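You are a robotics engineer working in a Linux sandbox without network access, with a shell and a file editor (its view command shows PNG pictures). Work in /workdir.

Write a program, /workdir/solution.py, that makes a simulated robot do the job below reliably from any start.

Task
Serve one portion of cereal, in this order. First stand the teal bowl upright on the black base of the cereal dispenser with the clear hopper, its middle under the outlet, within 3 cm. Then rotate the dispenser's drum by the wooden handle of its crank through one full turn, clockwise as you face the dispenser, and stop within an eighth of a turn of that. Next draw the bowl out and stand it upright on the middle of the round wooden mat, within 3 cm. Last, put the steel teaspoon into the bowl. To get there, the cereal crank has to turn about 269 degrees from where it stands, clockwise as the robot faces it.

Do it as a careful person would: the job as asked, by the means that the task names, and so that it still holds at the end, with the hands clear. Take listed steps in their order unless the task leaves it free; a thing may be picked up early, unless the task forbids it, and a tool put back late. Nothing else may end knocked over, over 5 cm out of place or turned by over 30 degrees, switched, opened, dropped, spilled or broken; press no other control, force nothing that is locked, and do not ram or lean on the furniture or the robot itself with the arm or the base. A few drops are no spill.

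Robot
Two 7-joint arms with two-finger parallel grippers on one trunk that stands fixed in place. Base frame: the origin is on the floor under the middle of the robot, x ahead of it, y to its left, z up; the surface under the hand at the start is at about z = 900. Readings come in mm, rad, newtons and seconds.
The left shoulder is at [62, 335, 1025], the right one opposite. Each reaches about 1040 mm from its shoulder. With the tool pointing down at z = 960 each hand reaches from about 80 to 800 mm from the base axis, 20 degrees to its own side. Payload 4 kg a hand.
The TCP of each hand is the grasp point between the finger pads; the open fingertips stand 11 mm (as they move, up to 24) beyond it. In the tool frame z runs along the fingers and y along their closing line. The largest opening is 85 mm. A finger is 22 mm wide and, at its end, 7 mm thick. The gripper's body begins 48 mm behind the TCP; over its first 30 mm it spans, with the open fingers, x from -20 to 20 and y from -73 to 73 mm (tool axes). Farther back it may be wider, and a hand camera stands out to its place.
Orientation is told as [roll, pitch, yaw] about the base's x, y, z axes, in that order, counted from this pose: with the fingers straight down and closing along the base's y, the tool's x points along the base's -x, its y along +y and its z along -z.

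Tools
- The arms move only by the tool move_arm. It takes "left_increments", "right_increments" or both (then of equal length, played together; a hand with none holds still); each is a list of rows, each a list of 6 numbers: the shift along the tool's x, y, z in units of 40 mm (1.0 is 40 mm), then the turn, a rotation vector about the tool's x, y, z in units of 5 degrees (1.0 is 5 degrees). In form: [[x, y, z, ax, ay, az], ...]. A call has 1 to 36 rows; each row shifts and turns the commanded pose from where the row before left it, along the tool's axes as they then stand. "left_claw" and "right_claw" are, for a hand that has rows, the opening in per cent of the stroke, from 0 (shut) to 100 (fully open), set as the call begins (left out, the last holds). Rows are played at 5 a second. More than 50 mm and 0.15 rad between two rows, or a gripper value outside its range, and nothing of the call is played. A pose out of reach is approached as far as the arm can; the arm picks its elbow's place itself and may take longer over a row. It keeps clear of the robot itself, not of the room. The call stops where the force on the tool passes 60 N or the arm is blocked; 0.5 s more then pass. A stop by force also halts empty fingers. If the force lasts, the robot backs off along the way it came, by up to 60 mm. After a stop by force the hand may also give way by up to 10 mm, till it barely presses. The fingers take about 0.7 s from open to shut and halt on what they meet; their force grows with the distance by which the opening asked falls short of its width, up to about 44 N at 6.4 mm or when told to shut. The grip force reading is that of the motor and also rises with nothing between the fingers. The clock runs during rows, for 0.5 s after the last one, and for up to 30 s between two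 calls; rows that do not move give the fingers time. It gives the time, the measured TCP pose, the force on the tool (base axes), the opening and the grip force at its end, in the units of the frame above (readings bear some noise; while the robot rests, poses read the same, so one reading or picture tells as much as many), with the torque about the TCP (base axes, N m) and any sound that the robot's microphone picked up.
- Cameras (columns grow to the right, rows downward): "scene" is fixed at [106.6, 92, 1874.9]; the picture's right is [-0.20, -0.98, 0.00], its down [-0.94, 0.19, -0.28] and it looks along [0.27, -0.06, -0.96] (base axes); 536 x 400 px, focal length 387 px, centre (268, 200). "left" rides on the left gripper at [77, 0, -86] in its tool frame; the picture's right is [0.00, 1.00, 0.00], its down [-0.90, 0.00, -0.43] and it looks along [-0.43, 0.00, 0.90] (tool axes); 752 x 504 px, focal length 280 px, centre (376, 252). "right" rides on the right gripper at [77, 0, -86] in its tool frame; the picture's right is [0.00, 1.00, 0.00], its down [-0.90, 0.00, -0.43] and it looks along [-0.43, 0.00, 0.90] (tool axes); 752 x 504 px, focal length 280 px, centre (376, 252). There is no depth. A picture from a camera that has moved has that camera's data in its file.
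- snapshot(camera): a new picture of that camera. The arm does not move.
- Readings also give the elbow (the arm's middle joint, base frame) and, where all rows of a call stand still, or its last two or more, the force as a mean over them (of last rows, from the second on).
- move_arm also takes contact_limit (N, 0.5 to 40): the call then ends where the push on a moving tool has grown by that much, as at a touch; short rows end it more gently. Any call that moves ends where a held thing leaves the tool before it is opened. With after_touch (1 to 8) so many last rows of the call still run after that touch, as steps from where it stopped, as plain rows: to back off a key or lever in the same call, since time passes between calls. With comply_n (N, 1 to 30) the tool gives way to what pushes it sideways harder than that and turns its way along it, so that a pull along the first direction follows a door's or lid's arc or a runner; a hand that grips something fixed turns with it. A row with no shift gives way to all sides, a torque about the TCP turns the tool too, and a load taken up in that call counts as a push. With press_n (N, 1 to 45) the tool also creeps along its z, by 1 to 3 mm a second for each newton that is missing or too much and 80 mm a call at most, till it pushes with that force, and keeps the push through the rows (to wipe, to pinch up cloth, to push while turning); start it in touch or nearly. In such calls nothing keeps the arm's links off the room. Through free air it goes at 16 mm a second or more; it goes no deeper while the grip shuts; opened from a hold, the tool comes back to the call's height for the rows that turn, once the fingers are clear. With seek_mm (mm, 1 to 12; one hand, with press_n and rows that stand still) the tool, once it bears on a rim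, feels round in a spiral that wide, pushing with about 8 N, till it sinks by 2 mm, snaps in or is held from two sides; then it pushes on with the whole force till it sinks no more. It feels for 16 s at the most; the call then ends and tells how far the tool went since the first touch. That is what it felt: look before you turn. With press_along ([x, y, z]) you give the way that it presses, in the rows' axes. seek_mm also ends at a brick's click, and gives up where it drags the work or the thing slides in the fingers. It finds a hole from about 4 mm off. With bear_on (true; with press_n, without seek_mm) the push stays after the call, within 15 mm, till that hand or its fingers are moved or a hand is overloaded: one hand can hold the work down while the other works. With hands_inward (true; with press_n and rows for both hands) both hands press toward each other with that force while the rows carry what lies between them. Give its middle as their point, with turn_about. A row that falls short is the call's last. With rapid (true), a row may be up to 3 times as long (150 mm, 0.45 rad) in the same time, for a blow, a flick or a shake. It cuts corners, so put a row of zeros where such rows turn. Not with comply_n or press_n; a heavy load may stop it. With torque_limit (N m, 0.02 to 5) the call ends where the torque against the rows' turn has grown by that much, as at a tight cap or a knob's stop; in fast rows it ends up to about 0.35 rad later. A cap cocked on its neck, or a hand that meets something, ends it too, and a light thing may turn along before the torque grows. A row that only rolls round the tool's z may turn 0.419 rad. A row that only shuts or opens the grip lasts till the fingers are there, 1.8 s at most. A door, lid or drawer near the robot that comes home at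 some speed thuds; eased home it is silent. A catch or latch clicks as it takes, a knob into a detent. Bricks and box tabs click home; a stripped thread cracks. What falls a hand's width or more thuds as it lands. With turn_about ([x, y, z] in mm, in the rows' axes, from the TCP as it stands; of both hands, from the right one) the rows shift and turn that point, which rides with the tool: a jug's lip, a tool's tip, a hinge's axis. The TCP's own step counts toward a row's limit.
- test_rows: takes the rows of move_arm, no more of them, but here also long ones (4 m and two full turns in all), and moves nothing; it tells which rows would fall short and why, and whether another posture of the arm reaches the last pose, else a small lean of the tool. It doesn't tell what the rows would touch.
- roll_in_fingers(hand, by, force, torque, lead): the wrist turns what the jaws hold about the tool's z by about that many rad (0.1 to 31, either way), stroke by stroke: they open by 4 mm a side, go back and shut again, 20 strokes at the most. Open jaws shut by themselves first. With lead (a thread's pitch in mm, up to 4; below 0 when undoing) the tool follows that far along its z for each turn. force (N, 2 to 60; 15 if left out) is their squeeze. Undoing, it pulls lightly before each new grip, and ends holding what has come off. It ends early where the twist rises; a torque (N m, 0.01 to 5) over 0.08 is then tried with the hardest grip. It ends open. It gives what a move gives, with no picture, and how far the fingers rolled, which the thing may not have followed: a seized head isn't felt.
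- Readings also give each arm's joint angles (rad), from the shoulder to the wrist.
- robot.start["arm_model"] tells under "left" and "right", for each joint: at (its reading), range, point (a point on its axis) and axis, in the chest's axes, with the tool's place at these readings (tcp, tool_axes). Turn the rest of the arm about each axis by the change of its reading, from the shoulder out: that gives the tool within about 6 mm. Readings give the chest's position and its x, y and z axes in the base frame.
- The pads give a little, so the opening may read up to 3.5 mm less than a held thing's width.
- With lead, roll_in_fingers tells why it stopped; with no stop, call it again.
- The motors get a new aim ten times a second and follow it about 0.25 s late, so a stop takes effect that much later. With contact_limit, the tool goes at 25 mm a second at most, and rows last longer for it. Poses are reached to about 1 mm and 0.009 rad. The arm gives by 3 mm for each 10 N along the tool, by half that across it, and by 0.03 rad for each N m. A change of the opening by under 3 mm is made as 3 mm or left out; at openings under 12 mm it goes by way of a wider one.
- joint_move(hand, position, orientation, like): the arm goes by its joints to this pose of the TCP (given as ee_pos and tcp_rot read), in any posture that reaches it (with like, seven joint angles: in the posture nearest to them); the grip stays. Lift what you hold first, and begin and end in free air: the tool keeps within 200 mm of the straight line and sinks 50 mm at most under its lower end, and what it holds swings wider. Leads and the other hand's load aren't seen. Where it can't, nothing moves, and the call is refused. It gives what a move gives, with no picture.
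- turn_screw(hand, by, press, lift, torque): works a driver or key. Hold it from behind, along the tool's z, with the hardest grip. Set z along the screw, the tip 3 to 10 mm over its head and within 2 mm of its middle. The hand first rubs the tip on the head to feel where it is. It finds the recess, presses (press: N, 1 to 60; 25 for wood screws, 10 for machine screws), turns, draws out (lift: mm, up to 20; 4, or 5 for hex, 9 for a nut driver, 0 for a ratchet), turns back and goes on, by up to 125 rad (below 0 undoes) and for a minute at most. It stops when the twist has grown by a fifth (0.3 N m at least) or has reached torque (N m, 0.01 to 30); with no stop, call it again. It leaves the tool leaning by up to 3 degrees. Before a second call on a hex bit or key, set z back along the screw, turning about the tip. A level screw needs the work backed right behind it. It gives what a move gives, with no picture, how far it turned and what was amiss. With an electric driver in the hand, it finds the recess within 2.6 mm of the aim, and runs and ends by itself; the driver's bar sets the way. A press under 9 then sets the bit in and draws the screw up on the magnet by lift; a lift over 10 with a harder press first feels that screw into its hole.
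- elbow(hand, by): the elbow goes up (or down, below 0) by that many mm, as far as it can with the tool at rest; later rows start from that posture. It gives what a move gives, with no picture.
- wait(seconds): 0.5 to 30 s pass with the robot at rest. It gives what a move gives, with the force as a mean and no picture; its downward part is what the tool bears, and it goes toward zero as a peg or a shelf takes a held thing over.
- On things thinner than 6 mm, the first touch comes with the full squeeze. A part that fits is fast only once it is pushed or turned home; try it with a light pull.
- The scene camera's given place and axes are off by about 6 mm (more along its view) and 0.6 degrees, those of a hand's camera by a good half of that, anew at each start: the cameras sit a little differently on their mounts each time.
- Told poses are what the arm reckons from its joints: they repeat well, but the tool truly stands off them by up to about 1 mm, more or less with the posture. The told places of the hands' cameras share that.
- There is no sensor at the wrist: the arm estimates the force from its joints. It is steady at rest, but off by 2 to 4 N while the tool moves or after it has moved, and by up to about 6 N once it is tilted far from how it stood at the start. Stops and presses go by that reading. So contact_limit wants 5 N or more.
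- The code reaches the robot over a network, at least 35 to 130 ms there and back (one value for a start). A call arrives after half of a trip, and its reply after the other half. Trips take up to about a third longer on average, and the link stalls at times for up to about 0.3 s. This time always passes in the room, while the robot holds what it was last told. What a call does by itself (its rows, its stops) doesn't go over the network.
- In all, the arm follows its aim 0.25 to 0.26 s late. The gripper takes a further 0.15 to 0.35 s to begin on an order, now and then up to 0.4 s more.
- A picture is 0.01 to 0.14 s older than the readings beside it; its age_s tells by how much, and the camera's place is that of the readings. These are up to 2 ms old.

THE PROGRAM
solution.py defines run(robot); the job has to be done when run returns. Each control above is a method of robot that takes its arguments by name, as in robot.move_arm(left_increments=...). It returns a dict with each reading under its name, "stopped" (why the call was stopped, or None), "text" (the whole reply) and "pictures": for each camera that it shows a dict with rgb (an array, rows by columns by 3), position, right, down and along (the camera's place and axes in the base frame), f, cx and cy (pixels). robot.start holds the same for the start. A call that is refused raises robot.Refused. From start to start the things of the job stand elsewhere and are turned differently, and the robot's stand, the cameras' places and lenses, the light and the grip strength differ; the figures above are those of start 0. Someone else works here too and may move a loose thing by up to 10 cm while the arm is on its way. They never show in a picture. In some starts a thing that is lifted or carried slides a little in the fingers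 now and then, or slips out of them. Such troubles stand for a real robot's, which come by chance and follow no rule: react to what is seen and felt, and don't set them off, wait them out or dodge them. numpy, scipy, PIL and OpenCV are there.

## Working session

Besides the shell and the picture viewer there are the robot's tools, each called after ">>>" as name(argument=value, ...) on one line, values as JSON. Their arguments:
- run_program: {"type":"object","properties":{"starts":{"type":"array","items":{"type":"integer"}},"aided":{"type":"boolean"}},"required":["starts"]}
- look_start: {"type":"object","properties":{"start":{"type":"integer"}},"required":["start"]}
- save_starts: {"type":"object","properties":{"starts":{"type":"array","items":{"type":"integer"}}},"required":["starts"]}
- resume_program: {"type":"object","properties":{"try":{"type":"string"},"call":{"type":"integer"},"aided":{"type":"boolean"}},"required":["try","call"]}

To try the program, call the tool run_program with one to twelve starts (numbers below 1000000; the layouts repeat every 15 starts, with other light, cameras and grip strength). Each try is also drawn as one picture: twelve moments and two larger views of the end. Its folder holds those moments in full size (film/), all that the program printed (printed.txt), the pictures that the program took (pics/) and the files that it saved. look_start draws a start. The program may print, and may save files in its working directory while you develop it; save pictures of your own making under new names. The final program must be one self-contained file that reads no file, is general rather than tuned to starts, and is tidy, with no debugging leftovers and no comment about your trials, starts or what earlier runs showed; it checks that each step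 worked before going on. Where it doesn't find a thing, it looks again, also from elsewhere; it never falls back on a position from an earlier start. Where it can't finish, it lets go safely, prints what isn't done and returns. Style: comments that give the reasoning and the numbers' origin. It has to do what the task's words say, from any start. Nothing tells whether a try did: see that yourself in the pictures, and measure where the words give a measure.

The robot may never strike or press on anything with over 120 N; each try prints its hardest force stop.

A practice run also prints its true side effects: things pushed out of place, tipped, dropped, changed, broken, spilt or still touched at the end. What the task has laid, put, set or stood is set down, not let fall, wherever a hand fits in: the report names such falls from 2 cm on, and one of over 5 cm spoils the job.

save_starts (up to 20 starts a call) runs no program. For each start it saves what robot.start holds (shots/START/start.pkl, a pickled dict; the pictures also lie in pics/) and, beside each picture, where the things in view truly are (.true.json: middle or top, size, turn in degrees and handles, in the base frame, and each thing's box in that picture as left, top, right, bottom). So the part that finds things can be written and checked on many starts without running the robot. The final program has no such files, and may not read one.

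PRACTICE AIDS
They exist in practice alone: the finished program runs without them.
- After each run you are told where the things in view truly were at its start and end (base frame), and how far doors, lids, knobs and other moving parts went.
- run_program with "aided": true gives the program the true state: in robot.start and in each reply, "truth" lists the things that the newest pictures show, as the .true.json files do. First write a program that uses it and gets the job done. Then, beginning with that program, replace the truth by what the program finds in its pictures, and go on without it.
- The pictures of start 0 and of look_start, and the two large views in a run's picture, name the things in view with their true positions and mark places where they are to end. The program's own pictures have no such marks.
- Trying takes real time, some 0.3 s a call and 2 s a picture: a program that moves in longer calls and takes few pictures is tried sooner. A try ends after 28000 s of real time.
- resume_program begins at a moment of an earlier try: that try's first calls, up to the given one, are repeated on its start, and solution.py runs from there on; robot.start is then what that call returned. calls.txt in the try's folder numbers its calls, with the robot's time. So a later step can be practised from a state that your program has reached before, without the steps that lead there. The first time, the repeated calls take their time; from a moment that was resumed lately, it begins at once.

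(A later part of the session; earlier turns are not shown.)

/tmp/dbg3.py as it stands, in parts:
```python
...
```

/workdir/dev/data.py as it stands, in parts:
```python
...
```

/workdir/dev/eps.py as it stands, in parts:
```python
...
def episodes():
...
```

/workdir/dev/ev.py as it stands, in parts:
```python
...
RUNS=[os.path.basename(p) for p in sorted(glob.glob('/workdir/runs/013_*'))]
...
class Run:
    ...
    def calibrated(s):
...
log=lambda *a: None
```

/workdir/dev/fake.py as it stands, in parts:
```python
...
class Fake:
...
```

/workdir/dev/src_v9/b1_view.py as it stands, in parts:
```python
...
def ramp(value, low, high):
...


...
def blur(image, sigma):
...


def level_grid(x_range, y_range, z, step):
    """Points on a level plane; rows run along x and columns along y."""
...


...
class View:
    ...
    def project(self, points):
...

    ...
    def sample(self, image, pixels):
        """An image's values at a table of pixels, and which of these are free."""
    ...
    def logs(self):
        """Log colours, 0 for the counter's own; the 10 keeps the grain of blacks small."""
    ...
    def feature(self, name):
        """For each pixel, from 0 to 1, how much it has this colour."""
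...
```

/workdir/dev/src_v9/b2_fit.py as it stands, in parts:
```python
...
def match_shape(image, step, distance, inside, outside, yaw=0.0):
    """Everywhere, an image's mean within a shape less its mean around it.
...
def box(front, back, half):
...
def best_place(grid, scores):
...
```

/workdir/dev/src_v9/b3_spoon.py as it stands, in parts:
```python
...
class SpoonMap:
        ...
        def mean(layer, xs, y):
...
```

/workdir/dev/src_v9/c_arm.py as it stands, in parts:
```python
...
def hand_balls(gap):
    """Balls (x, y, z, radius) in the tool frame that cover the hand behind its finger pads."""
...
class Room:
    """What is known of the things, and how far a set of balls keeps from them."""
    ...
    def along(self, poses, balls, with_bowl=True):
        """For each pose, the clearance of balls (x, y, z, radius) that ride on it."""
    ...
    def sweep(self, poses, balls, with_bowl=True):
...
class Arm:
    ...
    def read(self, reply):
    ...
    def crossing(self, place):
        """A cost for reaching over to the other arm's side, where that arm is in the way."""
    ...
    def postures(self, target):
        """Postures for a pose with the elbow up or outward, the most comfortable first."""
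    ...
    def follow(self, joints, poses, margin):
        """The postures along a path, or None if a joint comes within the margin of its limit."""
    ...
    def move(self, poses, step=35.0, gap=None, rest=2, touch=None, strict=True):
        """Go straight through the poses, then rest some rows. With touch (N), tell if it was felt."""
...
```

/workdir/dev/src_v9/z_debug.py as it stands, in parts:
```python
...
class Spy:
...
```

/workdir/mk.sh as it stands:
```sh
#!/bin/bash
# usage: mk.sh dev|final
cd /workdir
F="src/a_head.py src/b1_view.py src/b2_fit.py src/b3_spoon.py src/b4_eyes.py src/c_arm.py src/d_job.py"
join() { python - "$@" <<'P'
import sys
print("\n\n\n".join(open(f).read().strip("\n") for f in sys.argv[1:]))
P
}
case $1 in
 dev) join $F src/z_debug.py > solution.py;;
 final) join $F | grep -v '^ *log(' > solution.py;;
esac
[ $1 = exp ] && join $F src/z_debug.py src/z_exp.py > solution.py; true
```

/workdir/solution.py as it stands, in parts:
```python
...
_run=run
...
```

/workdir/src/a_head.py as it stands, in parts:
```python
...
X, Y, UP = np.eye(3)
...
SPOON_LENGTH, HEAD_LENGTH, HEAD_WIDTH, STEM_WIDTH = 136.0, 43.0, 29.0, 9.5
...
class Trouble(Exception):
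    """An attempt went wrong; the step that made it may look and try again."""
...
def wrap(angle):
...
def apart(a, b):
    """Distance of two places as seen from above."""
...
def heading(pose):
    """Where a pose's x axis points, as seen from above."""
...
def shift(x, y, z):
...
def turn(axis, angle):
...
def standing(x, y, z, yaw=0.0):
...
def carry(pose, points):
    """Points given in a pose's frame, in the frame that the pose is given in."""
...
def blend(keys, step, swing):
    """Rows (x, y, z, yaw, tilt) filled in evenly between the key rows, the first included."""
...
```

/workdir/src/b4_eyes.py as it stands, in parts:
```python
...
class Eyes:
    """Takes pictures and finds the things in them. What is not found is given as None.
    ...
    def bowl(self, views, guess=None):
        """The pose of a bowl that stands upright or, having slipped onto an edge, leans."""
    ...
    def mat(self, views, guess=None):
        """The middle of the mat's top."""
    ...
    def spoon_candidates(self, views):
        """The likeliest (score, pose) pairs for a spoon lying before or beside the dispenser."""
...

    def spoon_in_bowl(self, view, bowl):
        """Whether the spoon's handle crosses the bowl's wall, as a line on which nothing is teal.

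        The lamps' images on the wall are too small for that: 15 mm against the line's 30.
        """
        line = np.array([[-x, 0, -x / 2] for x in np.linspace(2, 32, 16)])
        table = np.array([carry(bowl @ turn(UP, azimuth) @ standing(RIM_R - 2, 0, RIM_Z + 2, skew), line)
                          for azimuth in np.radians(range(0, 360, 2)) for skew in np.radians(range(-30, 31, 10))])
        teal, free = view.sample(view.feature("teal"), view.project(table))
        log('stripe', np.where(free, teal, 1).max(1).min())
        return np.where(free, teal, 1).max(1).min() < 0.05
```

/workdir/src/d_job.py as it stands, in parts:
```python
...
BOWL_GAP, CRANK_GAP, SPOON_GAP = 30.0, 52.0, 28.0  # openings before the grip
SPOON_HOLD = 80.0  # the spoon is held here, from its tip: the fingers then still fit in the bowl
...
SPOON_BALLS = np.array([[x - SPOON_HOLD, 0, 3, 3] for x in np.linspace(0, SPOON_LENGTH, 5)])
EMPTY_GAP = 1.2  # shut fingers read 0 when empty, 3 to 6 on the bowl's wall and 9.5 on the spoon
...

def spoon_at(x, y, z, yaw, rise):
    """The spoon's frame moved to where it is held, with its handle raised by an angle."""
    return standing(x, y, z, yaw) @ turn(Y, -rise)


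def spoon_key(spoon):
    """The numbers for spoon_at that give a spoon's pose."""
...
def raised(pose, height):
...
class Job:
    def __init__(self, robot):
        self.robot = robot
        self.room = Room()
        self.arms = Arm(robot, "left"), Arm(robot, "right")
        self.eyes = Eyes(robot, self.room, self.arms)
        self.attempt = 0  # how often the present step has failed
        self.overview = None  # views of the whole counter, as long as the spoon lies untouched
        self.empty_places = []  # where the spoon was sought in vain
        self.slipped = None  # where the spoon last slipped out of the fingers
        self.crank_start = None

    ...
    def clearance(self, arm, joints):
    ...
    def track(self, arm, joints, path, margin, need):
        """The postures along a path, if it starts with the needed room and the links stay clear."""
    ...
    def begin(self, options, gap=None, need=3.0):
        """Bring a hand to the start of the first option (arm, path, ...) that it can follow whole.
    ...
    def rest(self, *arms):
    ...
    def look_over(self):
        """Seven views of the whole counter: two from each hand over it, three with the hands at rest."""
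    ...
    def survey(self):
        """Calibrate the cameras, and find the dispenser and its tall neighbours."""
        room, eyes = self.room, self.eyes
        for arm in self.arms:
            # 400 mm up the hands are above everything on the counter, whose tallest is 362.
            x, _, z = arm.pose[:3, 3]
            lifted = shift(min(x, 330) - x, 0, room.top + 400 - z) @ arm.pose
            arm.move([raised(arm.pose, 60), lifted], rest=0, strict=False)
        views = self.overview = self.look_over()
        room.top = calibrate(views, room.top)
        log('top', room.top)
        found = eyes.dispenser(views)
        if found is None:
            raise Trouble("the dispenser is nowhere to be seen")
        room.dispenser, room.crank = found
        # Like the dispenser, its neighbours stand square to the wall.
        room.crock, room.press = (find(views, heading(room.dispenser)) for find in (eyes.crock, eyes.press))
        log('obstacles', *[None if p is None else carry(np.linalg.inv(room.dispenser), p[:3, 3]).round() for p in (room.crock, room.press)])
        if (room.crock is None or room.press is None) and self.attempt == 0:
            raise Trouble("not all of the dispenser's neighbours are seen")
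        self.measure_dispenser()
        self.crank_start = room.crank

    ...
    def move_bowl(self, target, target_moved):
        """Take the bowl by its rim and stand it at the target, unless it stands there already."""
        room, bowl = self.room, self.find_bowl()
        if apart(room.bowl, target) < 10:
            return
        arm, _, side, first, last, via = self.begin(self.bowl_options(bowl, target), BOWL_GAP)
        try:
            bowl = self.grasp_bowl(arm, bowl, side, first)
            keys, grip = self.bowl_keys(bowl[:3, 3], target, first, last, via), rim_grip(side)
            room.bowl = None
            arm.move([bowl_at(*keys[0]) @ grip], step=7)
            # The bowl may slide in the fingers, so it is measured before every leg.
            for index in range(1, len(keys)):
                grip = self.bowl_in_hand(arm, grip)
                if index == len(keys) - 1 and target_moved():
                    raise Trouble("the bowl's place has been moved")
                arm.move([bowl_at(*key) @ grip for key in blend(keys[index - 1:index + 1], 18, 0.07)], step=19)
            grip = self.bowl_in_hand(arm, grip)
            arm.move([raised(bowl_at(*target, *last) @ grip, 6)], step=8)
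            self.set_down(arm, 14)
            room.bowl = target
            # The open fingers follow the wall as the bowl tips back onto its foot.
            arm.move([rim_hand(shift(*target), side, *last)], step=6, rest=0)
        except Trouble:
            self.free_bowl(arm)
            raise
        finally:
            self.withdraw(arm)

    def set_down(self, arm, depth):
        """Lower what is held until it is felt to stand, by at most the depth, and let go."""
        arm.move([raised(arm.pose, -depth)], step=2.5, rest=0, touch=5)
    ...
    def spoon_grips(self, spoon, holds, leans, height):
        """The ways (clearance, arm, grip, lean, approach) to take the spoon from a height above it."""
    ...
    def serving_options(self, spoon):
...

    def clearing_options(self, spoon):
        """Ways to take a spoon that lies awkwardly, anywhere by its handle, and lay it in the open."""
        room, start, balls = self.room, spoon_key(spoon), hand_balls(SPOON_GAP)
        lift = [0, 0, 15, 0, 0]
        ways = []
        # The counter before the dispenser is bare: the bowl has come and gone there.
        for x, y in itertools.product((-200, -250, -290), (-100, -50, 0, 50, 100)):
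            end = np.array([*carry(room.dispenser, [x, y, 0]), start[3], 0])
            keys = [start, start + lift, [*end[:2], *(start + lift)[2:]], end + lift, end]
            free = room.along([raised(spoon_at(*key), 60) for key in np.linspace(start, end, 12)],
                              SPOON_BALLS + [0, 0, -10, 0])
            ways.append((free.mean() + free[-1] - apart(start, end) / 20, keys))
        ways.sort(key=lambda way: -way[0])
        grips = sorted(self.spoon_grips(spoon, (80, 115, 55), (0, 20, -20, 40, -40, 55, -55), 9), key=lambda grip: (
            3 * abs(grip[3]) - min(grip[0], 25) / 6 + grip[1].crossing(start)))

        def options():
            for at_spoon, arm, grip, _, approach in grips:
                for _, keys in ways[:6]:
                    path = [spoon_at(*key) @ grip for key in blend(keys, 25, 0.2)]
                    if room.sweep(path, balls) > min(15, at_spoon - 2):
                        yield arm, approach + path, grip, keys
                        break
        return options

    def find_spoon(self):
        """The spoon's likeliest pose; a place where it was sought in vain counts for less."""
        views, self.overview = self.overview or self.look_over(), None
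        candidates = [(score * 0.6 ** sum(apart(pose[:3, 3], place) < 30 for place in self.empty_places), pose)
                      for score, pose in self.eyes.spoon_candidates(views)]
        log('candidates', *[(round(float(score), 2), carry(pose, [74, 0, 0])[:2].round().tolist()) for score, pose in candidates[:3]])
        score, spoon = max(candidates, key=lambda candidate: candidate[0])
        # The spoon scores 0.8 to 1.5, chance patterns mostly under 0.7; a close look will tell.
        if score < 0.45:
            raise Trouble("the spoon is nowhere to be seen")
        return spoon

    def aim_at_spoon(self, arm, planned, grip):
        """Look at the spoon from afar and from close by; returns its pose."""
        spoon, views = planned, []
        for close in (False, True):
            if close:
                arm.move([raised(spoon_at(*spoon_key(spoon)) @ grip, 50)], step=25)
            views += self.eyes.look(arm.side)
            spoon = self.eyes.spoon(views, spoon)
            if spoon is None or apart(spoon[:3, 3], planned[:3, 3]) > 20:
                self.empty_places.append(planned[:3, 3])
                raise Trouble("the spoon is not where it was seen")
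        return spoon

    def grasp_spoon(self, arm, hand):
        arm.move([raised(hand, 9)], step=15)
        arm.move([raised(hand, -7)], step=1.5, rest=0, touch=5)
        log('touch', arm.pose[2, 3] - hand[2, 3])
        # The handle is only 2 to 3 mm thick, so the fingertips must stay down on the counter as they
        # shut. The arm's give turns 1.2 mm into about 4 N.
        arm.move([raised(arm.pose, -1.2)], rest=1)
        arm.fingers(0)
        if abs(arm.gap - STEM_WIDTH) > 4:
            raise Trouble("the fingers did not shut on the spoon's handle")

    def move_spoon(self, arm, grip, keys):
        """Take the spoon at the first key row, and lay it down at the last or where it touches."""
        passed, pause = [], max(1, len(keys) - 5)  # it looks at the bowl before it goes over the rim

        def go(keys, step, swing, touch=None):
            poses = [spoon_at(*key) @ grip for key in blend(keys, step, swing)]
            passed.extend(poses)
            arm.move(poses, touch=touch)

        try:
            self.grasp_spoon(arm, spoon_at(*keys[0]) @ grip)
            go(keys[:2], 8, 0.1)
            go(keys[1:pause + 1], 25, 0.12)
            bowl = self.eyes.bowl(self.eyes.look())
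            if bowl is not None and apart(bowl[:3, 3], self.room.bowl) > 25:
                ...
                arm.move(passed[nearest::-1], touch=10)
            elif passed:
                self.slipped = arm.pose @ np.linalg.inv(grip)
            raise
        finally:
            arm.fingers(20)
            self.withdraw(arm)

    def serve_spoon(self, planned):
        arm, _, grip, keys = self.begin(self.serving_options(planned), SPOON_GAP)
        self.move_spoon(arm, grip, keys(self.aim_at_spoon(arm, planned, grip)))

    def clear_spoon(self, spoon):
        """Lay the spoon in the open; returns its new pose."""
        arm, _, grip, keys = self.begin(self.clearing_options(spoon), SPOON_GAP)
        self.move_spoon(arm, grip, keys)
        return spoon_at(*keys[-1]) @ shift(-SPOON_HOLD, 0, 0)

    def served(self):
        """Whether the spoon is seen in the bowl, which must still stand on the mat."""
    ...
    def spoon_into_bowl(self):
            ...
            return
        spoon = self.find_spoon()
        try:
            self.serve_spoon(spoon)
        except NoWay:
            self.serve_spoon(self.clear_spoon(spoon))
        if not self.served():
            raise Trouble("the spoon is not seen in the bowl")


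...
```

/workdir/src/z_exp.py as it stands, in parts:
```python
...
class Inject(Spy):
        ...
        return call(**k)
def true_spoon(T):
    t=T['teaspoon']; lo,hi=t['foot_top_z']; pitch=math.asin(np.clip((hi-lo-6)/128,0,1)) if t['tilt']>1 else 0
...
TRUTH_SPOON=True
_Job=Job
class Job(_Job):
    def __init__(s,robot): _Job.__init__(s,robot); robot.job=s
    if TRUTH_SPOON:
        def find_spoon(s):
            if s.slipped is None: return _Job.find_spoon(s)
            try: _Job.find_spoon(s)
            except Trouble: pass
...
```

View /workdir/pics/m.png

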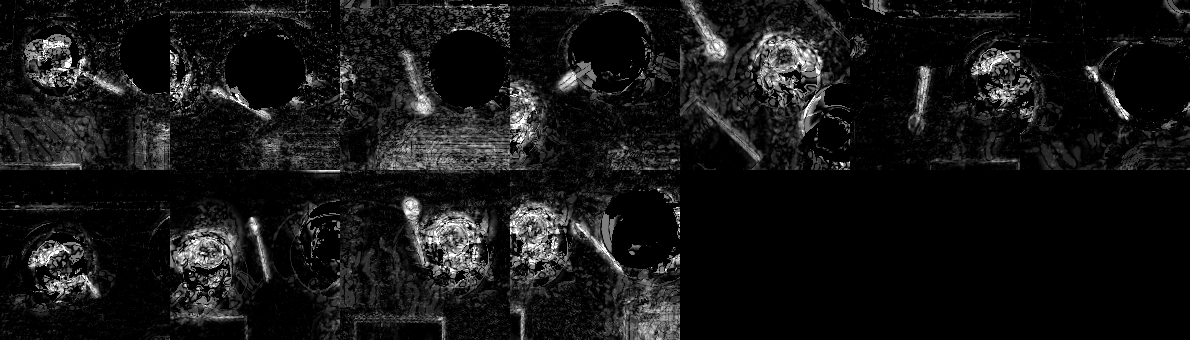

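```bash
cd /workdir/dev; cat fake.py; cat dbg3.py; cat ../src/b_stub.py; ls /tmp/dbg3.py
```

```text
"""Kinematic stand-in for robot and eyes: checks the planner offline and records the least clearance of joint moves."""
import sys,pickle,json,os,time,numpy as np
os.makedirs('/tmp/f%d'%os.getpid(),exist_ok=True); os.chdir('/tmp/f%d'%os.getpid()); exec(open('/workdir/solution.py').read(),globals())
rng=np.random.default_rng(int(os.environ.get('SEED',0))); JIT=float(os.environ.get('JIT',0))
class Fake:
    class Refused(Exception): pass
    def __init__(s,n):
        s.start=pickle.load(open(f'/workdir/shots/{n}/start.pkl','rb')); T={}
        for c in ['scene','left','right']:
            for t in json.load(open(f'/workdir/shots/{n}/pics/000_{c}.true.json'))['things']: T.setdefault(t['name'],t)
        sp=T['crock spigot']; t=T['spot under the cereal dispenser']; yaw=radians(t['yaw']+90); F=standing(*sp['pivot'][:2],900,yaw)
        s.disp=standing(*t['top'][:2],900,yaw); s.crock=F@shift(157,0,0); s.press=F@shift(137,679,0); s.crank=radians(91.2)
        s.bowl=np.array([*T['cereal bowl']['centre'][:2],900.]); s.mat=np.array([*T['trivet']['centre'][:2],910.])
        t=T['teaspoon']; s.spoon=standing(*t['centre'][:2],900,radians(t['yaw']+180))@shift(-74,0,0)
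        s.state={k:v for k,v in s.start.items() if k not in('pictures','text')}
        s.A={h:Arm(s,h) for h in ('left','right')}; s.held=None; s.least=[]; s.job=None
        if JIT:
            def free(p,r): return s.room().clearance(np.array([p+[0,0,r+15]]),np.array([r]),False)>10 and carry(np.linalg.inv(s.disp),p)[0]<-60
            for _ in range(200):
                b=s.bowl+[*rng.uniform(-JIT,JIT,2),0]
                if free(b,72) and apart(b,s.mat)>150 and carry(np.linalg.inv(s.disp),b)[0]<-165: s.bowl=b; break
            for _ in range(200):
                p=shift(*rng.uniform(-JIT,JIT,2),0)@s.spoon@turn(UP,rng.uniform(-.4,.4)); c=carry(p,[70,0,0])
                if free(c,60) and apart(c,s.mat)>140: s.spoon=p; break
    def room(s):
        r=Room(); r.dispenser,r.crock,r.press,r.crank,r.bowl=s.disp,s.crock,s.press,s.crank,s.bowl; return r
    def put(s,h,q):
        P=s.A[h].chain(q)[0]; s.state=dict(s.state,stopped=None)
        s.state[h+'_joint angles']=q.tolist(); s.state[h+'_ee_pos']=P[:3,3].round(1).tolist(); s.state[h+'_tcp_rot']=Rotation.from_matrix(P[:3,:3]@np.diag([-1,1,-1])).as_euler('xyz').tolist(); s.A[h].read(s.state)
    def joint_move(s,hand,position,orientation,like):
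        a=s.A[hand]; r=s.room()
        s.least.append((round(min(r.clearance(*a.balls(q)) for q in np.linspace(a.joints,like,25))),sys._getframe(5).f_code.co_name))
        s.put(hand,np.array(like)); return s.state
    def test_rows(s,**k): return {'text':'every row is in reach'}
    def move_arm(s,**k):
        h='left' if 'left_increments' in k else 'right'; a=s.A[h]; P=a.pose; q=a.joints
        for r in k[h+'_increments']:
            assert np.linalg.norm(r[:3])*40<=50 and np.radians(np.linalg.norm(r[3:])*5)<=.15
            D=np.eye(4); D[:3,3]=np.array(r[:3])*40; D[:3,:3]=Rotation.from_rotvec(np.radians(r[3:])*5).as_matrix(); P=P@D
            n=a.solve(q,P); q=q if n is None else n
        s.put(h,q)
        if h+'_claw' in k:
            g=k[h+'_claw']*.85; z=a.pose[2,3]
            if g==0 and z>940: g=2.7; s.held=True
            elif g==0: g=9.5
            elif g<19: g=20; s.crank=radians(360)
            elif s.held:
                s.held=None; c=a.pose[:3,3]+(83 if a.pose[2,2]>-.85 else 69)*unit(a.pose[:3,2]*[1,1,0]); s.bowl=np.array([*c[:2],911.])
            s.state[h+'_finger_gap']=g; a.gap=g
        return s.state
class Eyes:
    def __init__(s,robot,room,arms): s.f=robot.r
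    def look(s,*c): return [0]
    def dispenser(s,v,g=None): return s.f.disp,s.f.crank
    def crock(s,v,y): return s.f.crock
    def press(s,v,y): return s.f.press
    def bowl(s,v,g=None): return shift(*s.f.bowl)
    def held_bowl(s,v,g,t): return g
    def mat(s,v,g=None): return s.f.mat
    def spoon_candidates(s,v): return [(1,s.f.spoon)]
    def spoon(s,v,g): return s.f.spoon
    def spoon_in_bowl(s,v,b): return True
calibrate=lambda v,t: t
ATTEMPTS=1
for n in map(int,sys.argv[1:]):
    if os.path.exists('log.txt'): os.remove('log.txt')
    print('==',n,end=' '); t=time.time(); f=Fake(n); run(f); L=open('log.txt').read().split('\n')
    print('   %.0f s'%(time.time()-t), len(f.least),'swings',[l[0] for l in sorted(f.least)[:4]],[l[4:] for l in L if l.startswith('way') and not (l.startswith('way 0') and int(l.split()[-1])>=60)])
import sys; N=sys.argv[1:]; sys.argv=sys.argv[:1]
exec(open('/workdir/dev/fake.py').read()); globals().update({k:v for k,v in G.items() if not k.startswith('__')})
import traceback
from collections import Counter
ob=Job.begin
def b(j,options,need=15.):
    try: return ob(j,options,need)
    except Trouble:
        print([f.name for f in traceback.extract_stack()][-5:]); C=Counter()
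        for o in itertools.islice(options(),120):
            arm,path=o[:2]; why=''
            for q in arm.postures(path[0])[:10]:
                t=arm.follow(q,path,-1)
                if not t: why+='x'; continue
                t=np.array(t); m=np.minimum(t-arm.limits[:,0],arm.limits[:,1]-t).min(0)
                if m.min()<.06: why+=str(m.argmin()+1); continue
                why+='c' if j.room.clearance(*arm.balls(q))<need else 'l' if not j.track(arm,q,path,.06,need) else 's' if j.spacing(arm,t)<30 else 'r' if not j.route(arm,t[0]) else 'OK'
            C[arm.side,why]+=1
        print(C.most_common(8),sum(C.values())); print([(a.pose[:3,3].round(),a.joints.round(1),j.clearance(a,a.joints)) for a in j.arms])
        G['J']=j; raise
Job.begin=b; G['ATTEMPTS']=1
for n in map(int,N):
    print('==',n); G['J']=None; f=Fake(n); run(f); j=G['J']
HAND_CAMERA = np.array([77.0, 0.0, -86.0])
class Eyes:
    def __init__(s,robot,room,arms): s.robot,s.room,s.arms=robot,room,arms; s.T={}; s.note(robot.start)
    def note(s,r):
        for t in r['truth']: s.T[t['name']]=t
    def first_views(s): return [1,2]
    def look(s,*cams):
        for c in cams: s.note(s.robot.snapshot(camera=c))
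        return list(cams)
    def calibrate(s,v): pass
    def dispenser(s,v,g=None):
        t=s.T['spot under the cereal dispenser']; c=s.T['cereal crank']
        return standing(*t['top'][:2],900,radians(t['yaw']+90)),radians(c['now'])
    def crock(s,v):
        t=s.T.get('crock spigot'); yaw=s.T['spot under the cereal dispenser']['yaw']
        return t and standing(*t['pivot'][:2],900,radians(yaw+90))@shift(160,0,0)
    def press(s,v):
        t=s.T.get('sandwich press plate')
        return t and standing(*t['handles'][0][:2],900,radians(s.T['spot under the cereal dispenser']['yaw']+90))@shift(160,0,0)
    def bowl(s,v,g=None):
        t=s.T['cereal bowl']; return shift(*t['centre'][:2],t['foot_top_z'][0])
    def held_bowl(s,v,g): return g
    def mat(s,v,g=None): return np.array([*s.T['trivet']['centre'][:2],910.])
    def spoon(s,v,g=None):
        t=s.T['teaspoon']; return standing(*t['centre'][:2],900,radians(t['yaw']+180))@shift(-74,0,0)


/tmp/dbg3.py
```

```bash
cd /workdir; mkdir -p dev/src_v10 && cp src/*.py dev/src_v10/; python - <<'E'
import re
p='src/d_job.py'; s=open(p).read()
def rep(a,b):
    global s
    assert s.count(a)==1,(s.count(a),a); s=s.replace(a,b)
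rep('''def spoon_at(x, y, z, yaw, rise):
    """The spoon's frame moved to where it is held, with its handle raised by an angle."""
    return standing(x, y, z, yaw) @ turn(Y, -rise)
''','''def spoon_at(x, y, z, yaw, rise, roll=0.0):
    """The spoon's frame moved to where it is held, its handle raised and rolled by these angles."""
    return standing(x, y, z, yaw) @ turn(Y, -rise) @ turn(X, roll)
''')
rep('''        self.overview = None  # views of the whole counter, as long as the spoon lies untouched
        self.empty_places = []  # where the spoon was sought in vain
        self.slipped = None  # where the spoon last slipped out of the fingers
''','''        self.untouched = None  # views of the counter before the spoon was touched, and its pose then
        self.empty_places = []  # where the spoon was sought in vain
        self.let_go = None  # where the spoon last left the fingers
''')
rep("views = self.overview = self.look_over()","views = self.look_over()")
a=s.index("    def clearing_options(self"); b=s.index("    def aim_at_spoon(")
s=s[:a]+'''    def clearing_options(self, spoon):
        """Ways to take a spoon that lies awkwardly, anywhere by its handle, and lay it in the open."""
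        room, start, balls = self.room, np.append(spoon_key(spoon), 0), hand_balls(SPOON_GAP)
        ways = []
        # The counter before the dispenser is bare: the bowl has come and gone there.
        for x, y in itertools.product((-200, -250, -290), (-100, -50, 0, 50, 100)):
            end = np.array([*carry(room.dispenser, [x, y, 0]), *start[3:]])
            free = room.along([raised(spoon_at(*key), 50) for key in np.linspace(start, end, 12)], SPOON_BALLS)
            # Let go at a roll of 35 degrees, it falls flat even if it stood on edge. The lower
            # fingertip then opens 10 mm downward.
            for roll in np.radians([35, -35]):
                keys = [start, start + [0, 0, 15, 0, 0, 0], *(end + [0, 0, z, 0, 0, rolled] for z, rolled in (
                    (15, 0), (15, roll), (10, roll)))]
                ways.append((free.mean() + free[-1] - apart(start, end) / 20, keys))
        ways.sort(key=lambda way: -way[0])
        grips = sorted(self.spoon_grips(spoon, (80, 115, 55), (0, 20, -20, 40, -40, 55, -55), 18), key=lambda grip: (
            3 * abs(grip[3]) - min(grip[0], 25) / 6 + grip[1].crossing(start)))

        def options():
            for at_spoon, arm, grip, _, approach in grips:
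                paths = ((keys, [spoon_at(*key) @ grip for key in blend(keys, 25, 0.2)]) for _, keys in ways[:12])
                yield from itertools.islice(((arm, approach + path, grip, keys) for keys, path in paths
                                             if room.sweep(path, balls) > min(15, at_spoon - 2)), 2)
        return options

    def find_spoon(self):
        """The spoon's likeliest pose, and whether it lies flat."""
        views = self.look_over()
        # A place where it was sought in vain counts for less.
        candidates = [(score * 0.6 ** sum(apart(pose[:3, 3], place) < 30 for place in self.empty_places), pose)
                      for score, pose in self.eyes.spoon_candidates(views)]
        log('candidates', *[(round(float(score), 2), carry(pose, [74, 0, 0])[:2].round().tolist()) for score, pose in candidates[:3]])
        score, spoon = max(candidates, key=lambda candidate: candidate[0])
        # A flat spoon scores 0.8 to 1.5, chance patterns mostly under 0.7; a close look will tell.
        if self.let_go is None:
            self.untouched = views, spoon
        elif score < 0.9 and (fallen := self.eyes.fallen_spoon(views, *self.untouched, self.let_go)) is not None:
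            return fallen, False
        if score < 0.45:
            raise Trouble("the spoon is nowhere to be seen")
        return spoon, True

'''+s[b:]
rep('''        arm.move([raised(hand, 9)], step=15)
        arm.move([raised(hand, -7)], step=1.5, rest=0, touch=5)
''','''        if arm.move([raised(hand, 8)], step=15, touch=8):
            raise Trouble("the fingers met something above the spoon")
        arm.move([raised(hand, -7)], step=1.5, rest=0, touch=5)
''')
rep("if abs(arm.gap - STEM_WIDTH) > 4:","if not EMPTY_GAP < arm.gap < STEM_WIDTH + 4:")
rep('''            elif passed:
                self.slipped = arm.pose @ np.linalg.inv(grip)
            raise
        finally:
''','''            raise
        finally:
            if passed:
                self.let_go = arm.pose[:3, 3]
''')
rep('''        """Lay the spoon in the open; returns its new pose."""
        arm, _, grip, keys = self.begin(self.clearing_options(spoon), SPOON_GAP)
        self.move_spoon(arm, grip, keys)
        return spoon_at(*keys[-1]) @ shift(-SPOON_HOLD, 0, 0)
''','''        arm, _, grip, keys = self.begin(self.clearing_options(spoon), SPOON_GAP)
        self.move_spoon(arm, grip, keys)
''')
rep('''        spoon = self.find_spoon()
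        try:
            self.serve_spoon(spoon)
        except NoWay:
            self.serve_spoon(self.clear_spoon(spoon))
        if not self.served():
            raise Trouble("the spoon is not seen in the bowl")
''','''        spoon, flat = self.find_spoon()
        if not (flat and self.serve_spoon(spoon)):
            self.clear_spoon(spoon)
            raise Trouble("the spoon lay awkwardly and had to be laid in the open first")
        if not self.served():
            raise Trouble("the spoon is not seen in the bowl")
''')
rep('''        arm, _, grip, keys = self.begin(self.serving_options(planned), SPOON_GAP)
        self.move_spoon(arm, grip, keys(self.aim_at_spoon(arm, planned, grip)))
''','''        """Put the spoon into the bowl; False if no arm can do that from where it lies."""
        try:
            arm, _, grip, keys = self.begin(self.serving_options(planned), SPOON_GAP)
        except NoWay:
            return False
        self.move_spoon(arm, grip, keys(self.aim_at_spoon(arm, planned, grip)))
        return True
''')
open(p,'w').write(s)

p='src/b4_eyes.py'; s=open(p).read()
rep('''    def spoon_in_bowl(self''','''    def fallen_spoon(self, views, earlier, earlier_spoon, place):
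        """The pose of a spoon near a place where like views did not show it before.

        A fall can leave it standing on edge, its axis 9 mm up. Its outline then tells nothing,
        but it still hides a line of the counter's speckles.
        """
        top, step = self.room.top, 2.0
        grid = level_grid(*((middle - 190, middle + 190) for middle in place[:2]), top + 9, step)
        x, y, _ = np.moveaxis(carry(np.linalg.inv(earlier_spoon), grid), 2, 0)
        elsewhere = box(0, SPOON_LENGTH, 0)(x, y) > HEAD_WIDTH
        total = count = 0
        for pair in zip(views, earlier):
            eye = pair[0].pose[:3, 3]
            behind = eye + (grid - eye) * (eye[2] - top) / (eye[2] - top - 9)
            change, bare = 0, elsewhere
            for view, sign in zip(pair, (1, -1)):
                pixels = view.project(behind)
                grey, free = view.sample(view.logs().mean(2), pixels)
                colour = view.sample(np.maximum(view.feature("teal"), view.feature("wood")), pixels)[0]
                change, bare = change + sign * grey, bare & free & (cv2.dilate(colour, None) < 0.5)
            # Light and shade change over wider patches than the spoon's.
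            change = blur(change, 0.5) - blur(change * bare, 5) / (blur(bare.astype(np.float32), 5) + 1e-3)
            total, count = total + bare * ramp(abs(change), 0.04, 0.2), count + bare
        change, found = (total / np.maximum(count, 2)).astype(np.float32), []
        for yaw in np.radians(range(0, 360, 3)):
            line = match_shape(change, step, box(0, SPOON_LENGTH - 6, 0), (-1, 2.5), (7, 16), yaw)
            head = match_shape(change, step, box(12, HEAD_LENGTH - 12, 0), (-1, 9), (16, 24), yaw)
            score, (x, y, _) = best_place(grid, line + 0.2 * head)
            found.append((score, standing(x, y, top, yaw)))
        score, pose = max(found, key=lambda candidate: candidate[0])
        log('fallen', score, carry(pose, [74, 0, 0]).round(), math.degrees(heading(pose)))
        # The spoon scores 0.5 to 0.7, the edges of other things under 0.35.
        return pose if score > 0.4 else None

    def spoon_in_bowl(self''')
open(p,'w').write(s)
E
cd dev; cat > t_new.py <<'E'
from eps import *
E=[e for e in episodes() if e['kind']=='fallen']
g=np.random.default_rng(0)
import ev
for k,e in enumerate(E):
    r=e['run']; c=np.array(e['t']['centre']); 
    if e['t']['tilt'] not in (90,14) and k%5: continue
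    B=[r.view(i) for i in range(7)]; A=[r.view(i) for i in e['idx'][1:8]]
    eyes=Eyes(None,Room(),[]); t=r.T['teaspoon']; old=standing(*t['centre'][:2],900,radians(t['yaw']+180))@shift(-74,0,0)
    L=[]; ev.log=lambda *a: L.append(a); t0=time.time()
    eyes.fallen_spoon(A,B,old,c+g.uniform(-40,40,3)); t0=time.time()-t0
    eyes.fallen_spoon(A,B,old,np.array(e['bowl'])+(np.array(e['bowl'])-c)/apart(c,e['bowl'])*150)
    d=carry(np.linalg.inv(standing(*c,radians(e['t']['yaw']+180))),L[0][2])
    print(k,r.name[-2:],e['t']['tilt'],'score %.2f'%L[0][1],d[:2].round(),round(math.degrees(wrap(radians(L[0][3]-180-e['t']['yaw'])))),'elsewhere %.2f'%L[1][1],'%.1f s'%t0)
E
python t_new.py
```

```text
0 60 0 score 0.49 [-15.   3.] 178 elsewhere 0.28 1.8 s
4 60 90 score 0.53 [-8.  0.] -180 elsewhere 0.25 1.7 s
5 62 0 score 0.53 [ 4. -3.] 3 elsewhere 0.21 1.8 s
10 63 0 score 0.44 [-3.  1.] 5 elsewhere 0.23 1.7 s
12 63 14 score 0.32 [-9.  7.] 172 elsewhere 0.24 1.7 s
15 65 0 score 0.52 [2. 3.] -4 elsewhere 0.29 1.7 s
20 68 0 score 0.41 [ 115. -151.] -52 elsewhere 0.27 1.8 s
23 68 90 score 0.64 [-12.   1.] -179 elsewhere 0.28 1.8 s
24 68 90 score 0.43 [-56.  -5.] 87 elsewhere 0.20 1.7 s
25 72 0 score 0.49 [6. 3.] 0 elsewhere 0.24 1.5 s
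27 72 90 score 0.60 [5. 1.] 4 elsewhere 0.23 1.6 s
30 74 0 score 0.47 [0. 1.] -2 elsewhere 0.30 1.7 s
32 74 90 score 0.58 [-10.  -0.] -178 elsewhere 0.29 1.7 s
```

```bash
cd /workdir; python - <<'E'
p='src/d_job.py'; s=open(p).read()
def rep(a,b):
    global s
    assert s.count(a)==1,(s.count(a),a); s=s.replace(a,b)
rep('''    def clearing_options(self, spoon):
        """Ways to take a spoon that lies awkwardly, anywhere by its handle, and lay it in the open."""''','''    def clearing_options(self, spoon, holds):
        """Ways to take a spoon that lies awkwardly, so far from its tip, and lay it in the open."""''')
rep("self.spoon_grips(spoon, (80, 115, 55), (0, 20, -20, 40, -40, 55, -55), 18)","self.spoon_grips(spoon, holds, (0, 20, -20, 40, -40, 55, -55), 35)")
rep("if arm.move([raised(hand, 8)], step=15, touch=8):","if arm.move([raised(hand, 8)], step=15, touch=10):")
rep('''    def clear_spoon(self, spoon):
        arm, _, grip, keys = self.begin(self.clearing_options(spoon), SPOON_GAP)
''','''    def clear_spoon(self, spoon, flat):
        # On edge it is thin enough anywhere, so there it does not matter which end is the head.
        holds = (80, 115, 55) if flat else (68, 108, 28)
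        arm, _, grip, keys = self.begin(self.clearing_options(spoon, holds), SPOON_GAP)
''')
rep("self.clear_spoon(spoon)\n","self.clear_spoon(spoon, flat)\n")
open(p,'w').write(s)
p='src/b4_eyes.py'; s=open(p).read()
a=s.index("        for yaw in np.radians(range(0, 360, 3)):\n            line"); b=s.index("        score, pose = max(found")
s=s[:a]+'''        for yaw in np.radians(range(0, 180, 3)):
            scores = match_shape(change, step, box(3, SPOON_LENGTH - 3, 0), (-1, 2.5), (7, 16), yaw)
            score, (x, y, _) = best_place(grid, scores)
            found.append((score, standing(x, y, top, yaw)))
'''+s[b:]
rep("# The spoon scores 0.5 to 0.7, the edges of other things under 0.35.\n        return pose if score > 0.4 else None","# On edge the spoon scores about 0.5, the edges of other things under 0.3.\n        return pose if score > 0.36 else None")
rep("but it still hides a line of the counter's speckles.","not even which end is the head, but it still hides a line of the counter's speckles.")
rep("Its outline then tells nothing,\n","Its outline then tells nothing,\n")
open(p,'w').write(s)
E
./mk.sh dev; cat /tmp/dbg3.py; cat > dev/t_edge.py <<'E'
import sys; A=sys.argv[1:]; sys.argv=sys.argv[:1]
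exec(open('/workdir/dev/fake.py').read())
for n in map(int,A):
    f=Fake(n); f.bowl=f.mat.copy(); out=''
    for rad in (88,105):
      for az in range(-120,121,40):
        f=Fake(n); f.bowl=f.mat.copy(); j=Job(Spy(f)); r=j.room; r.dispenser,r.crock,r.press,r.crank,r.bowl,r.mat=f.disp,f.crock,f.press,f.crank,f.bowl,f.mat
        j.rest()
        a=heading(f.disp)-pi/2+radians(az); sp=standing(*f.mat[:2],900,a)@shift(rad,0,0)@turn(UP,pi/2)@shift(-68,0,0)
        if r.sweep([raised(sp@shift(80,0,0),20)],SPOON_BALLS,False)<3: out+=' --'; continue
        t=time.time()
        try: o=j.begin(j.clearing_options(sp,(68,108,28)),SPOON_GAP); out+=' %2d'%(time.time()-t)
        except NoWay: out+=' NO'
      out+=' |'
    print(n,out,flush=True)
E
cd dev; (timeout 550 python t_edge.py 0 1 2 3 4 5 6 7 > /tmp/e1.txt 2>&1 & timeout 550 python t_edge.py 8 9 10 11 12 13 14 > /tmp/e2.txt 2>&1; wait); cat /tmp/e1.txt /tmp/e2.txt
```

```text
import sys,os
ns=list(map(int,sys.argv[1:])); sys.argv=['x']
exec(open('/workdir/dev/fake.py').read())
for n in ns:
    f=Fake(n); f.bowl=f.mat.copy(); f.crank=0.; job=Job(Spy(f)); job.room.__dict__.update(f.room().__dict__); job.room.mat=f.mat; job.rest()
    cy=carry(np.linalg.inv(f.disp),f.crock[:3,3])
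    def feas(sp):
        for tag,o in (('+',job.serving_options),('c',job.clearing_options)):
            for arm,path,*_ in itertools.islice(o(sp)(),25):
                if any(job.track(arm,q,path,0.06,3) for q in arm.postures(path[0])[:4]): return tag
        return '.'
    t=time.time()
    print(n,'crock',*[''.join(feas(f.disp@standing(cy[0]+x,cy[1]+y,0,radians(yaw))@shift(-80,0,0)) for yaw in (60,90,120,270)) for x in (-140,-170) for y in (-40,0,60)],flush=True)
    away=math.atan2(*(carry(f.disp,[-230,0,0])-f.mat)[1::-1])
    B=standing(*f.mat[:2],900,away)
    print(n,'bowl',*[''.join(feas(B@standing(r,0,0,radians(yaw))@shift(-80,0,0)) for yaw in (0,30,-30,90,-90)) for r in (85,110,140)],
       'lean',''.join(feas(B@standing(r,0,0,radians(yaw))@turn(Y,radians(30))@shift(-136,0,0)) for r in (170,185) for yaw in (0,25,-25)),round(time.time()-t),flush=True)
0   1  1  0 NO  1 NO NO | NO NO NO NO NO -- -- |
1  NO NO NO NO  0 NO NO | NO NO NO NO NO NO NO |
2   1  1 NO  0  0 NO -- | NO NO NO NO -- -- -- |
3  NO NO NO  0  0  1 NO | NO NO NO NO NO NO NO |
4   1  1 NO  0  0  1 NO | NO NO NO NO NO NO NO |
5  NO NO NO NO  0 NO NO | NO NO NO NO NO NO NO |
6   0  0  0  0  0  0 NO | NO NO NO NO NO NO NO |
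7  NO  0 NO  0  0 NO NO | NO NO NO NO -- NO -- |
8  NO  1 NO NO NO NO NO | NO NO NO NO NO  1 NO |
9  NO NO NO  0  0 NO NO | NO NO NO NO NO NO NO |
10  NO  0 NO NO  1 NO NO | NO NO NO NO NO NO NO |
11   1  0  0  0  0  1 NO | NO NO NO NO NO NO NO |
12   0  0  0  0 --  0 -- | NO NO NO NO -- -- -- |
13  NO NO NO  0  1 NO NO | NO NO NO NO NO NO NO |
14   1  0 NO  0 --  0 -- | NO NO NO NO -- -- -- |
```

```bash
cd /workdir; sed -i 's/if room.sweep(path, balls) > min(15, at_spoon - 2)), 2)/if room.sweep(path, balls) > min(8, at_spoon - 2)), 2)/' src/d_job.py; ./mk.sh dev; cd dev; cat > t_edge2.py <<'E'
import sys; A=sys.argv[1:]; sys.argv=sys.argv[:1]
exec(open('/workdir/dev/fake.py').read())
n,rad,az=map(int,A)
f=Fake(n); f.bowl=f.mat.copy(); j=Job(Spy(f)); r=j.room; r.dispenser,r.crock,r.press,r.crank,r.bowl,r.mat=f.disp,f.crock,f.press,f.crank,f.bowl,f.mat
j.rest()
a=heading(f.disp)-pi/2+radians(az); sp=standing(*f.mat[:2],900,a)@shift(rad,0,0)@turn(UP,pi/2)@shift(-68,0,0)
G=list(j.spoon_grips(sp,(68,108,28),(0, 20, -20, 40, -40, 55, -55), 35)); print([(round(g[0]),g[1].side[0],round(math.degrees(g[3]))) for g in G])
O=list(j.clearing_options(sp,(68,108,28))()); print(len(O))
for arm,path,*_ in O[:30]:
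    why=''
    for q in arm.postures(path[0])[:10]:
        t=arm.follow(q,path,-1)
        if not t: why+='x'; continue
        t=np.array(t); m=np.minimum(t-arm.limits[:,0],arm.limits[:,1]-t).min(0)
        why+=str(m.argmin()+1) if m.min()<.06 else 'c' if r.clearance(*arm.balls(q))<3 else 'l' if not j.track(arm,q,path,.06,3) else 'OK'
    print(arm.side[0],why,end='; ')
E
python t_edge2.py 1 105 0; echo; python t_edge2.py 1 88 0
```

```text
[(17, 'l', 40), (17, 'l', 40), (17, 'r', -40), (19, 'r', -55), (17, 'r', -40)]
6
l lll75; l l77l5; r 77c77cc4c4; r cccccccccc; r c7c4477c7c; r cccccccccc; 
[(5, 'l', 40), (5, 'l', 40), (5, 'r', -40), (11, 'r', -55), (5, 'r', -40)]
4
r 774x744444; r clcccclccc; r 474447x474; r cclcclcccc; 
```

```bash
cd /workdir/dev; cat > t_in.py <<'E'
from ev import *
import ast,re
def stats(view,bowl):
    line=np.array([[[-x,y,-x/2] for x in np.linspace(2,32,16)] for y in (0,-11,11)]).reshape(-1,3)
    table=np.array([carry(bowl@turn(UP,a)@standing(RIM_R-2,0,RIM_Z+2,sk),line) for a in np.radians(range(0,360,2)) for sk in np.radians(range(-30,31,10))])
    r,g,b=cv2.split(blur(view.logs(),.7)); P=view.project(table)
    T,free=view.sample(2*g-r-b,P); T=T.reshape(-1,3,16); ok=free.reshape(-1,3,16).all((1,2))
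    teal=view.sample(view.feature('teal'),P)[0].reshape(-1,3,16)[ok,0]; T=T[ok]
    c=T[:,1:].min(1)-T[:,0]; rel=T[:,0]/np.median(T)
    return teal.max(1).min(),teal.mean(1).min(),np.sort(c,1)[:,2].max(),rel.max(1).min(),np.median(T)
out={True:[],False:[]}
for n in sys.argv[1:] or RUNS:
    r=Run(n).calibrated(); L=open(f'/workdir/runs/{n}/log.txt').read().split('\n'); byn={x['n']:i for i,x in enumerate(r.rows)}; i=None
    for l in L:
        m=re.match(r'(\d+) snap',l)
        if m: i=byn.get(int(m[1]))
        if l.startswith('stripe') and i is not None:
            v=r.view(i); b=Eyes(None,Room(),[]).bowl([v])
            if b is None: continue
            t=v.T.get('teaspoon'); inside=bool(t and t['foot_top_z'][1]>950) if v.T else True
            out[inside].append(stats(v,b))
np.set_printoptions(precision=2,suppress=True)
print('in\n',np.array(out[True])); o=np.array(out[False]); 
if len(o): print('out',len(o),'\n',o.min(0),'\n',np.median(o,0),'\n',o.max(0))
E
python t_in.py
```

```text
in
 [[ 0.38  0.16  0.18  0.55  0.52]
 [ 0.    0.    0.44 -0.01  0.57]
 [ 0.37  0.1   0.16  0.54  0.53]]
out 56 
 [ 0.76  0.26 -0.03  0.8   0.55] 
 [0.89 0.34 0.04 0.97 0.58] 
 [1.   0.44 0.11 1.18 0.62]
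```

```bash
cd /workdir; python - <<'E'
p='src/b4_eyes.py'; s=open(p).read()
def rep(a,b):
    global s
    assert s.count(a)==1,(s.count(a),a); s=s.replace(a,b)
rep('''as a line on which nothing is teal.

        The lamps' images on the wall are too small for that: 15 mm against the line's 30.
''','''as a line on which nothing is fully teal.

        The lamps' images on the wall are too small for that: 15 mm against the line's 30. The
        bare wall reads over 0.65, the handle 0, or up to 0.45 where it mirrors the wall.
''')
rep(".max(1).min() < 0.05",".max(1).min() < 0.5")
open(p,'w').write(s)
p='src/z_exp.py'; s=open(p).read()
s=s[:s.index('def true_spoon')]+'''_Job=Job
class Job(_Job):
    def __init__(s,robot): _Job.__init__(s,robot); robot.job=s
def run(robot):
    g=np.random.default_rng(int(abs(sum(robot.start['left_ee_pos'])+robot.start['pictures']['scene']['rgb'].mean()*100)*10))
    _run(Inject(robot,[],[round(g.uniform(92,118)),round(g.uniform(80,100))]))
'''
open(p,'w').write(s)
E
./mk.sh dev; cd dev; (python fake.py 0 1 2 3 > /tmp/e1.txt 2>&1 & python fake.py 7 9 11 13 > /tmp/e2.txt 2>&1; wait); cat /tmp/e1.txt /tmp/e2.txt | cut -c1-200; cd ..; ./mk.sh exp; python -m py_compile solution.py
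```

```text
== 0 Done.
   6 s 76 swings [44, 45, 45, 45] ['4 39 66', '6 32 63', '4 36 65', '1 45 61']
== 1 Done.
   11 s 114 swings [38, 44, 45, 47] ['7 26 44', '12 32 38', '3 31 64']
== 2 Done.
   7 s 95 swings [49, 50, 59, 65] ['2 32 62', '4 31 61']
== 3 Done.
   7 s 85 swings [50, 51, 63, 64] ['2 32 62', '4 13 68', '4 13 68', '4 13 68', '4 13 68', '4 12 68', '4 13 68', '4 13 68', '4 13 68', '3 31 67', '2 42 72']
== 7 Done.
   7 s 110 swings [41, 41, 44, 45] ['2 32 62', '4 13 68']
== 9 Done.
   7 s 118 swings [41, 42, 43, 46] ['2 32 62', '3 31 66']
== 11 Done.
   7 s 95 swings [42, 42, 42, 42] ['2 32 62', '2 36 60']
== 13 Done.
   7 s 84 swings [49, 49, 49, 51] ['2 32 62', '5 31 64', '1 55 70', '9 38 56']
```

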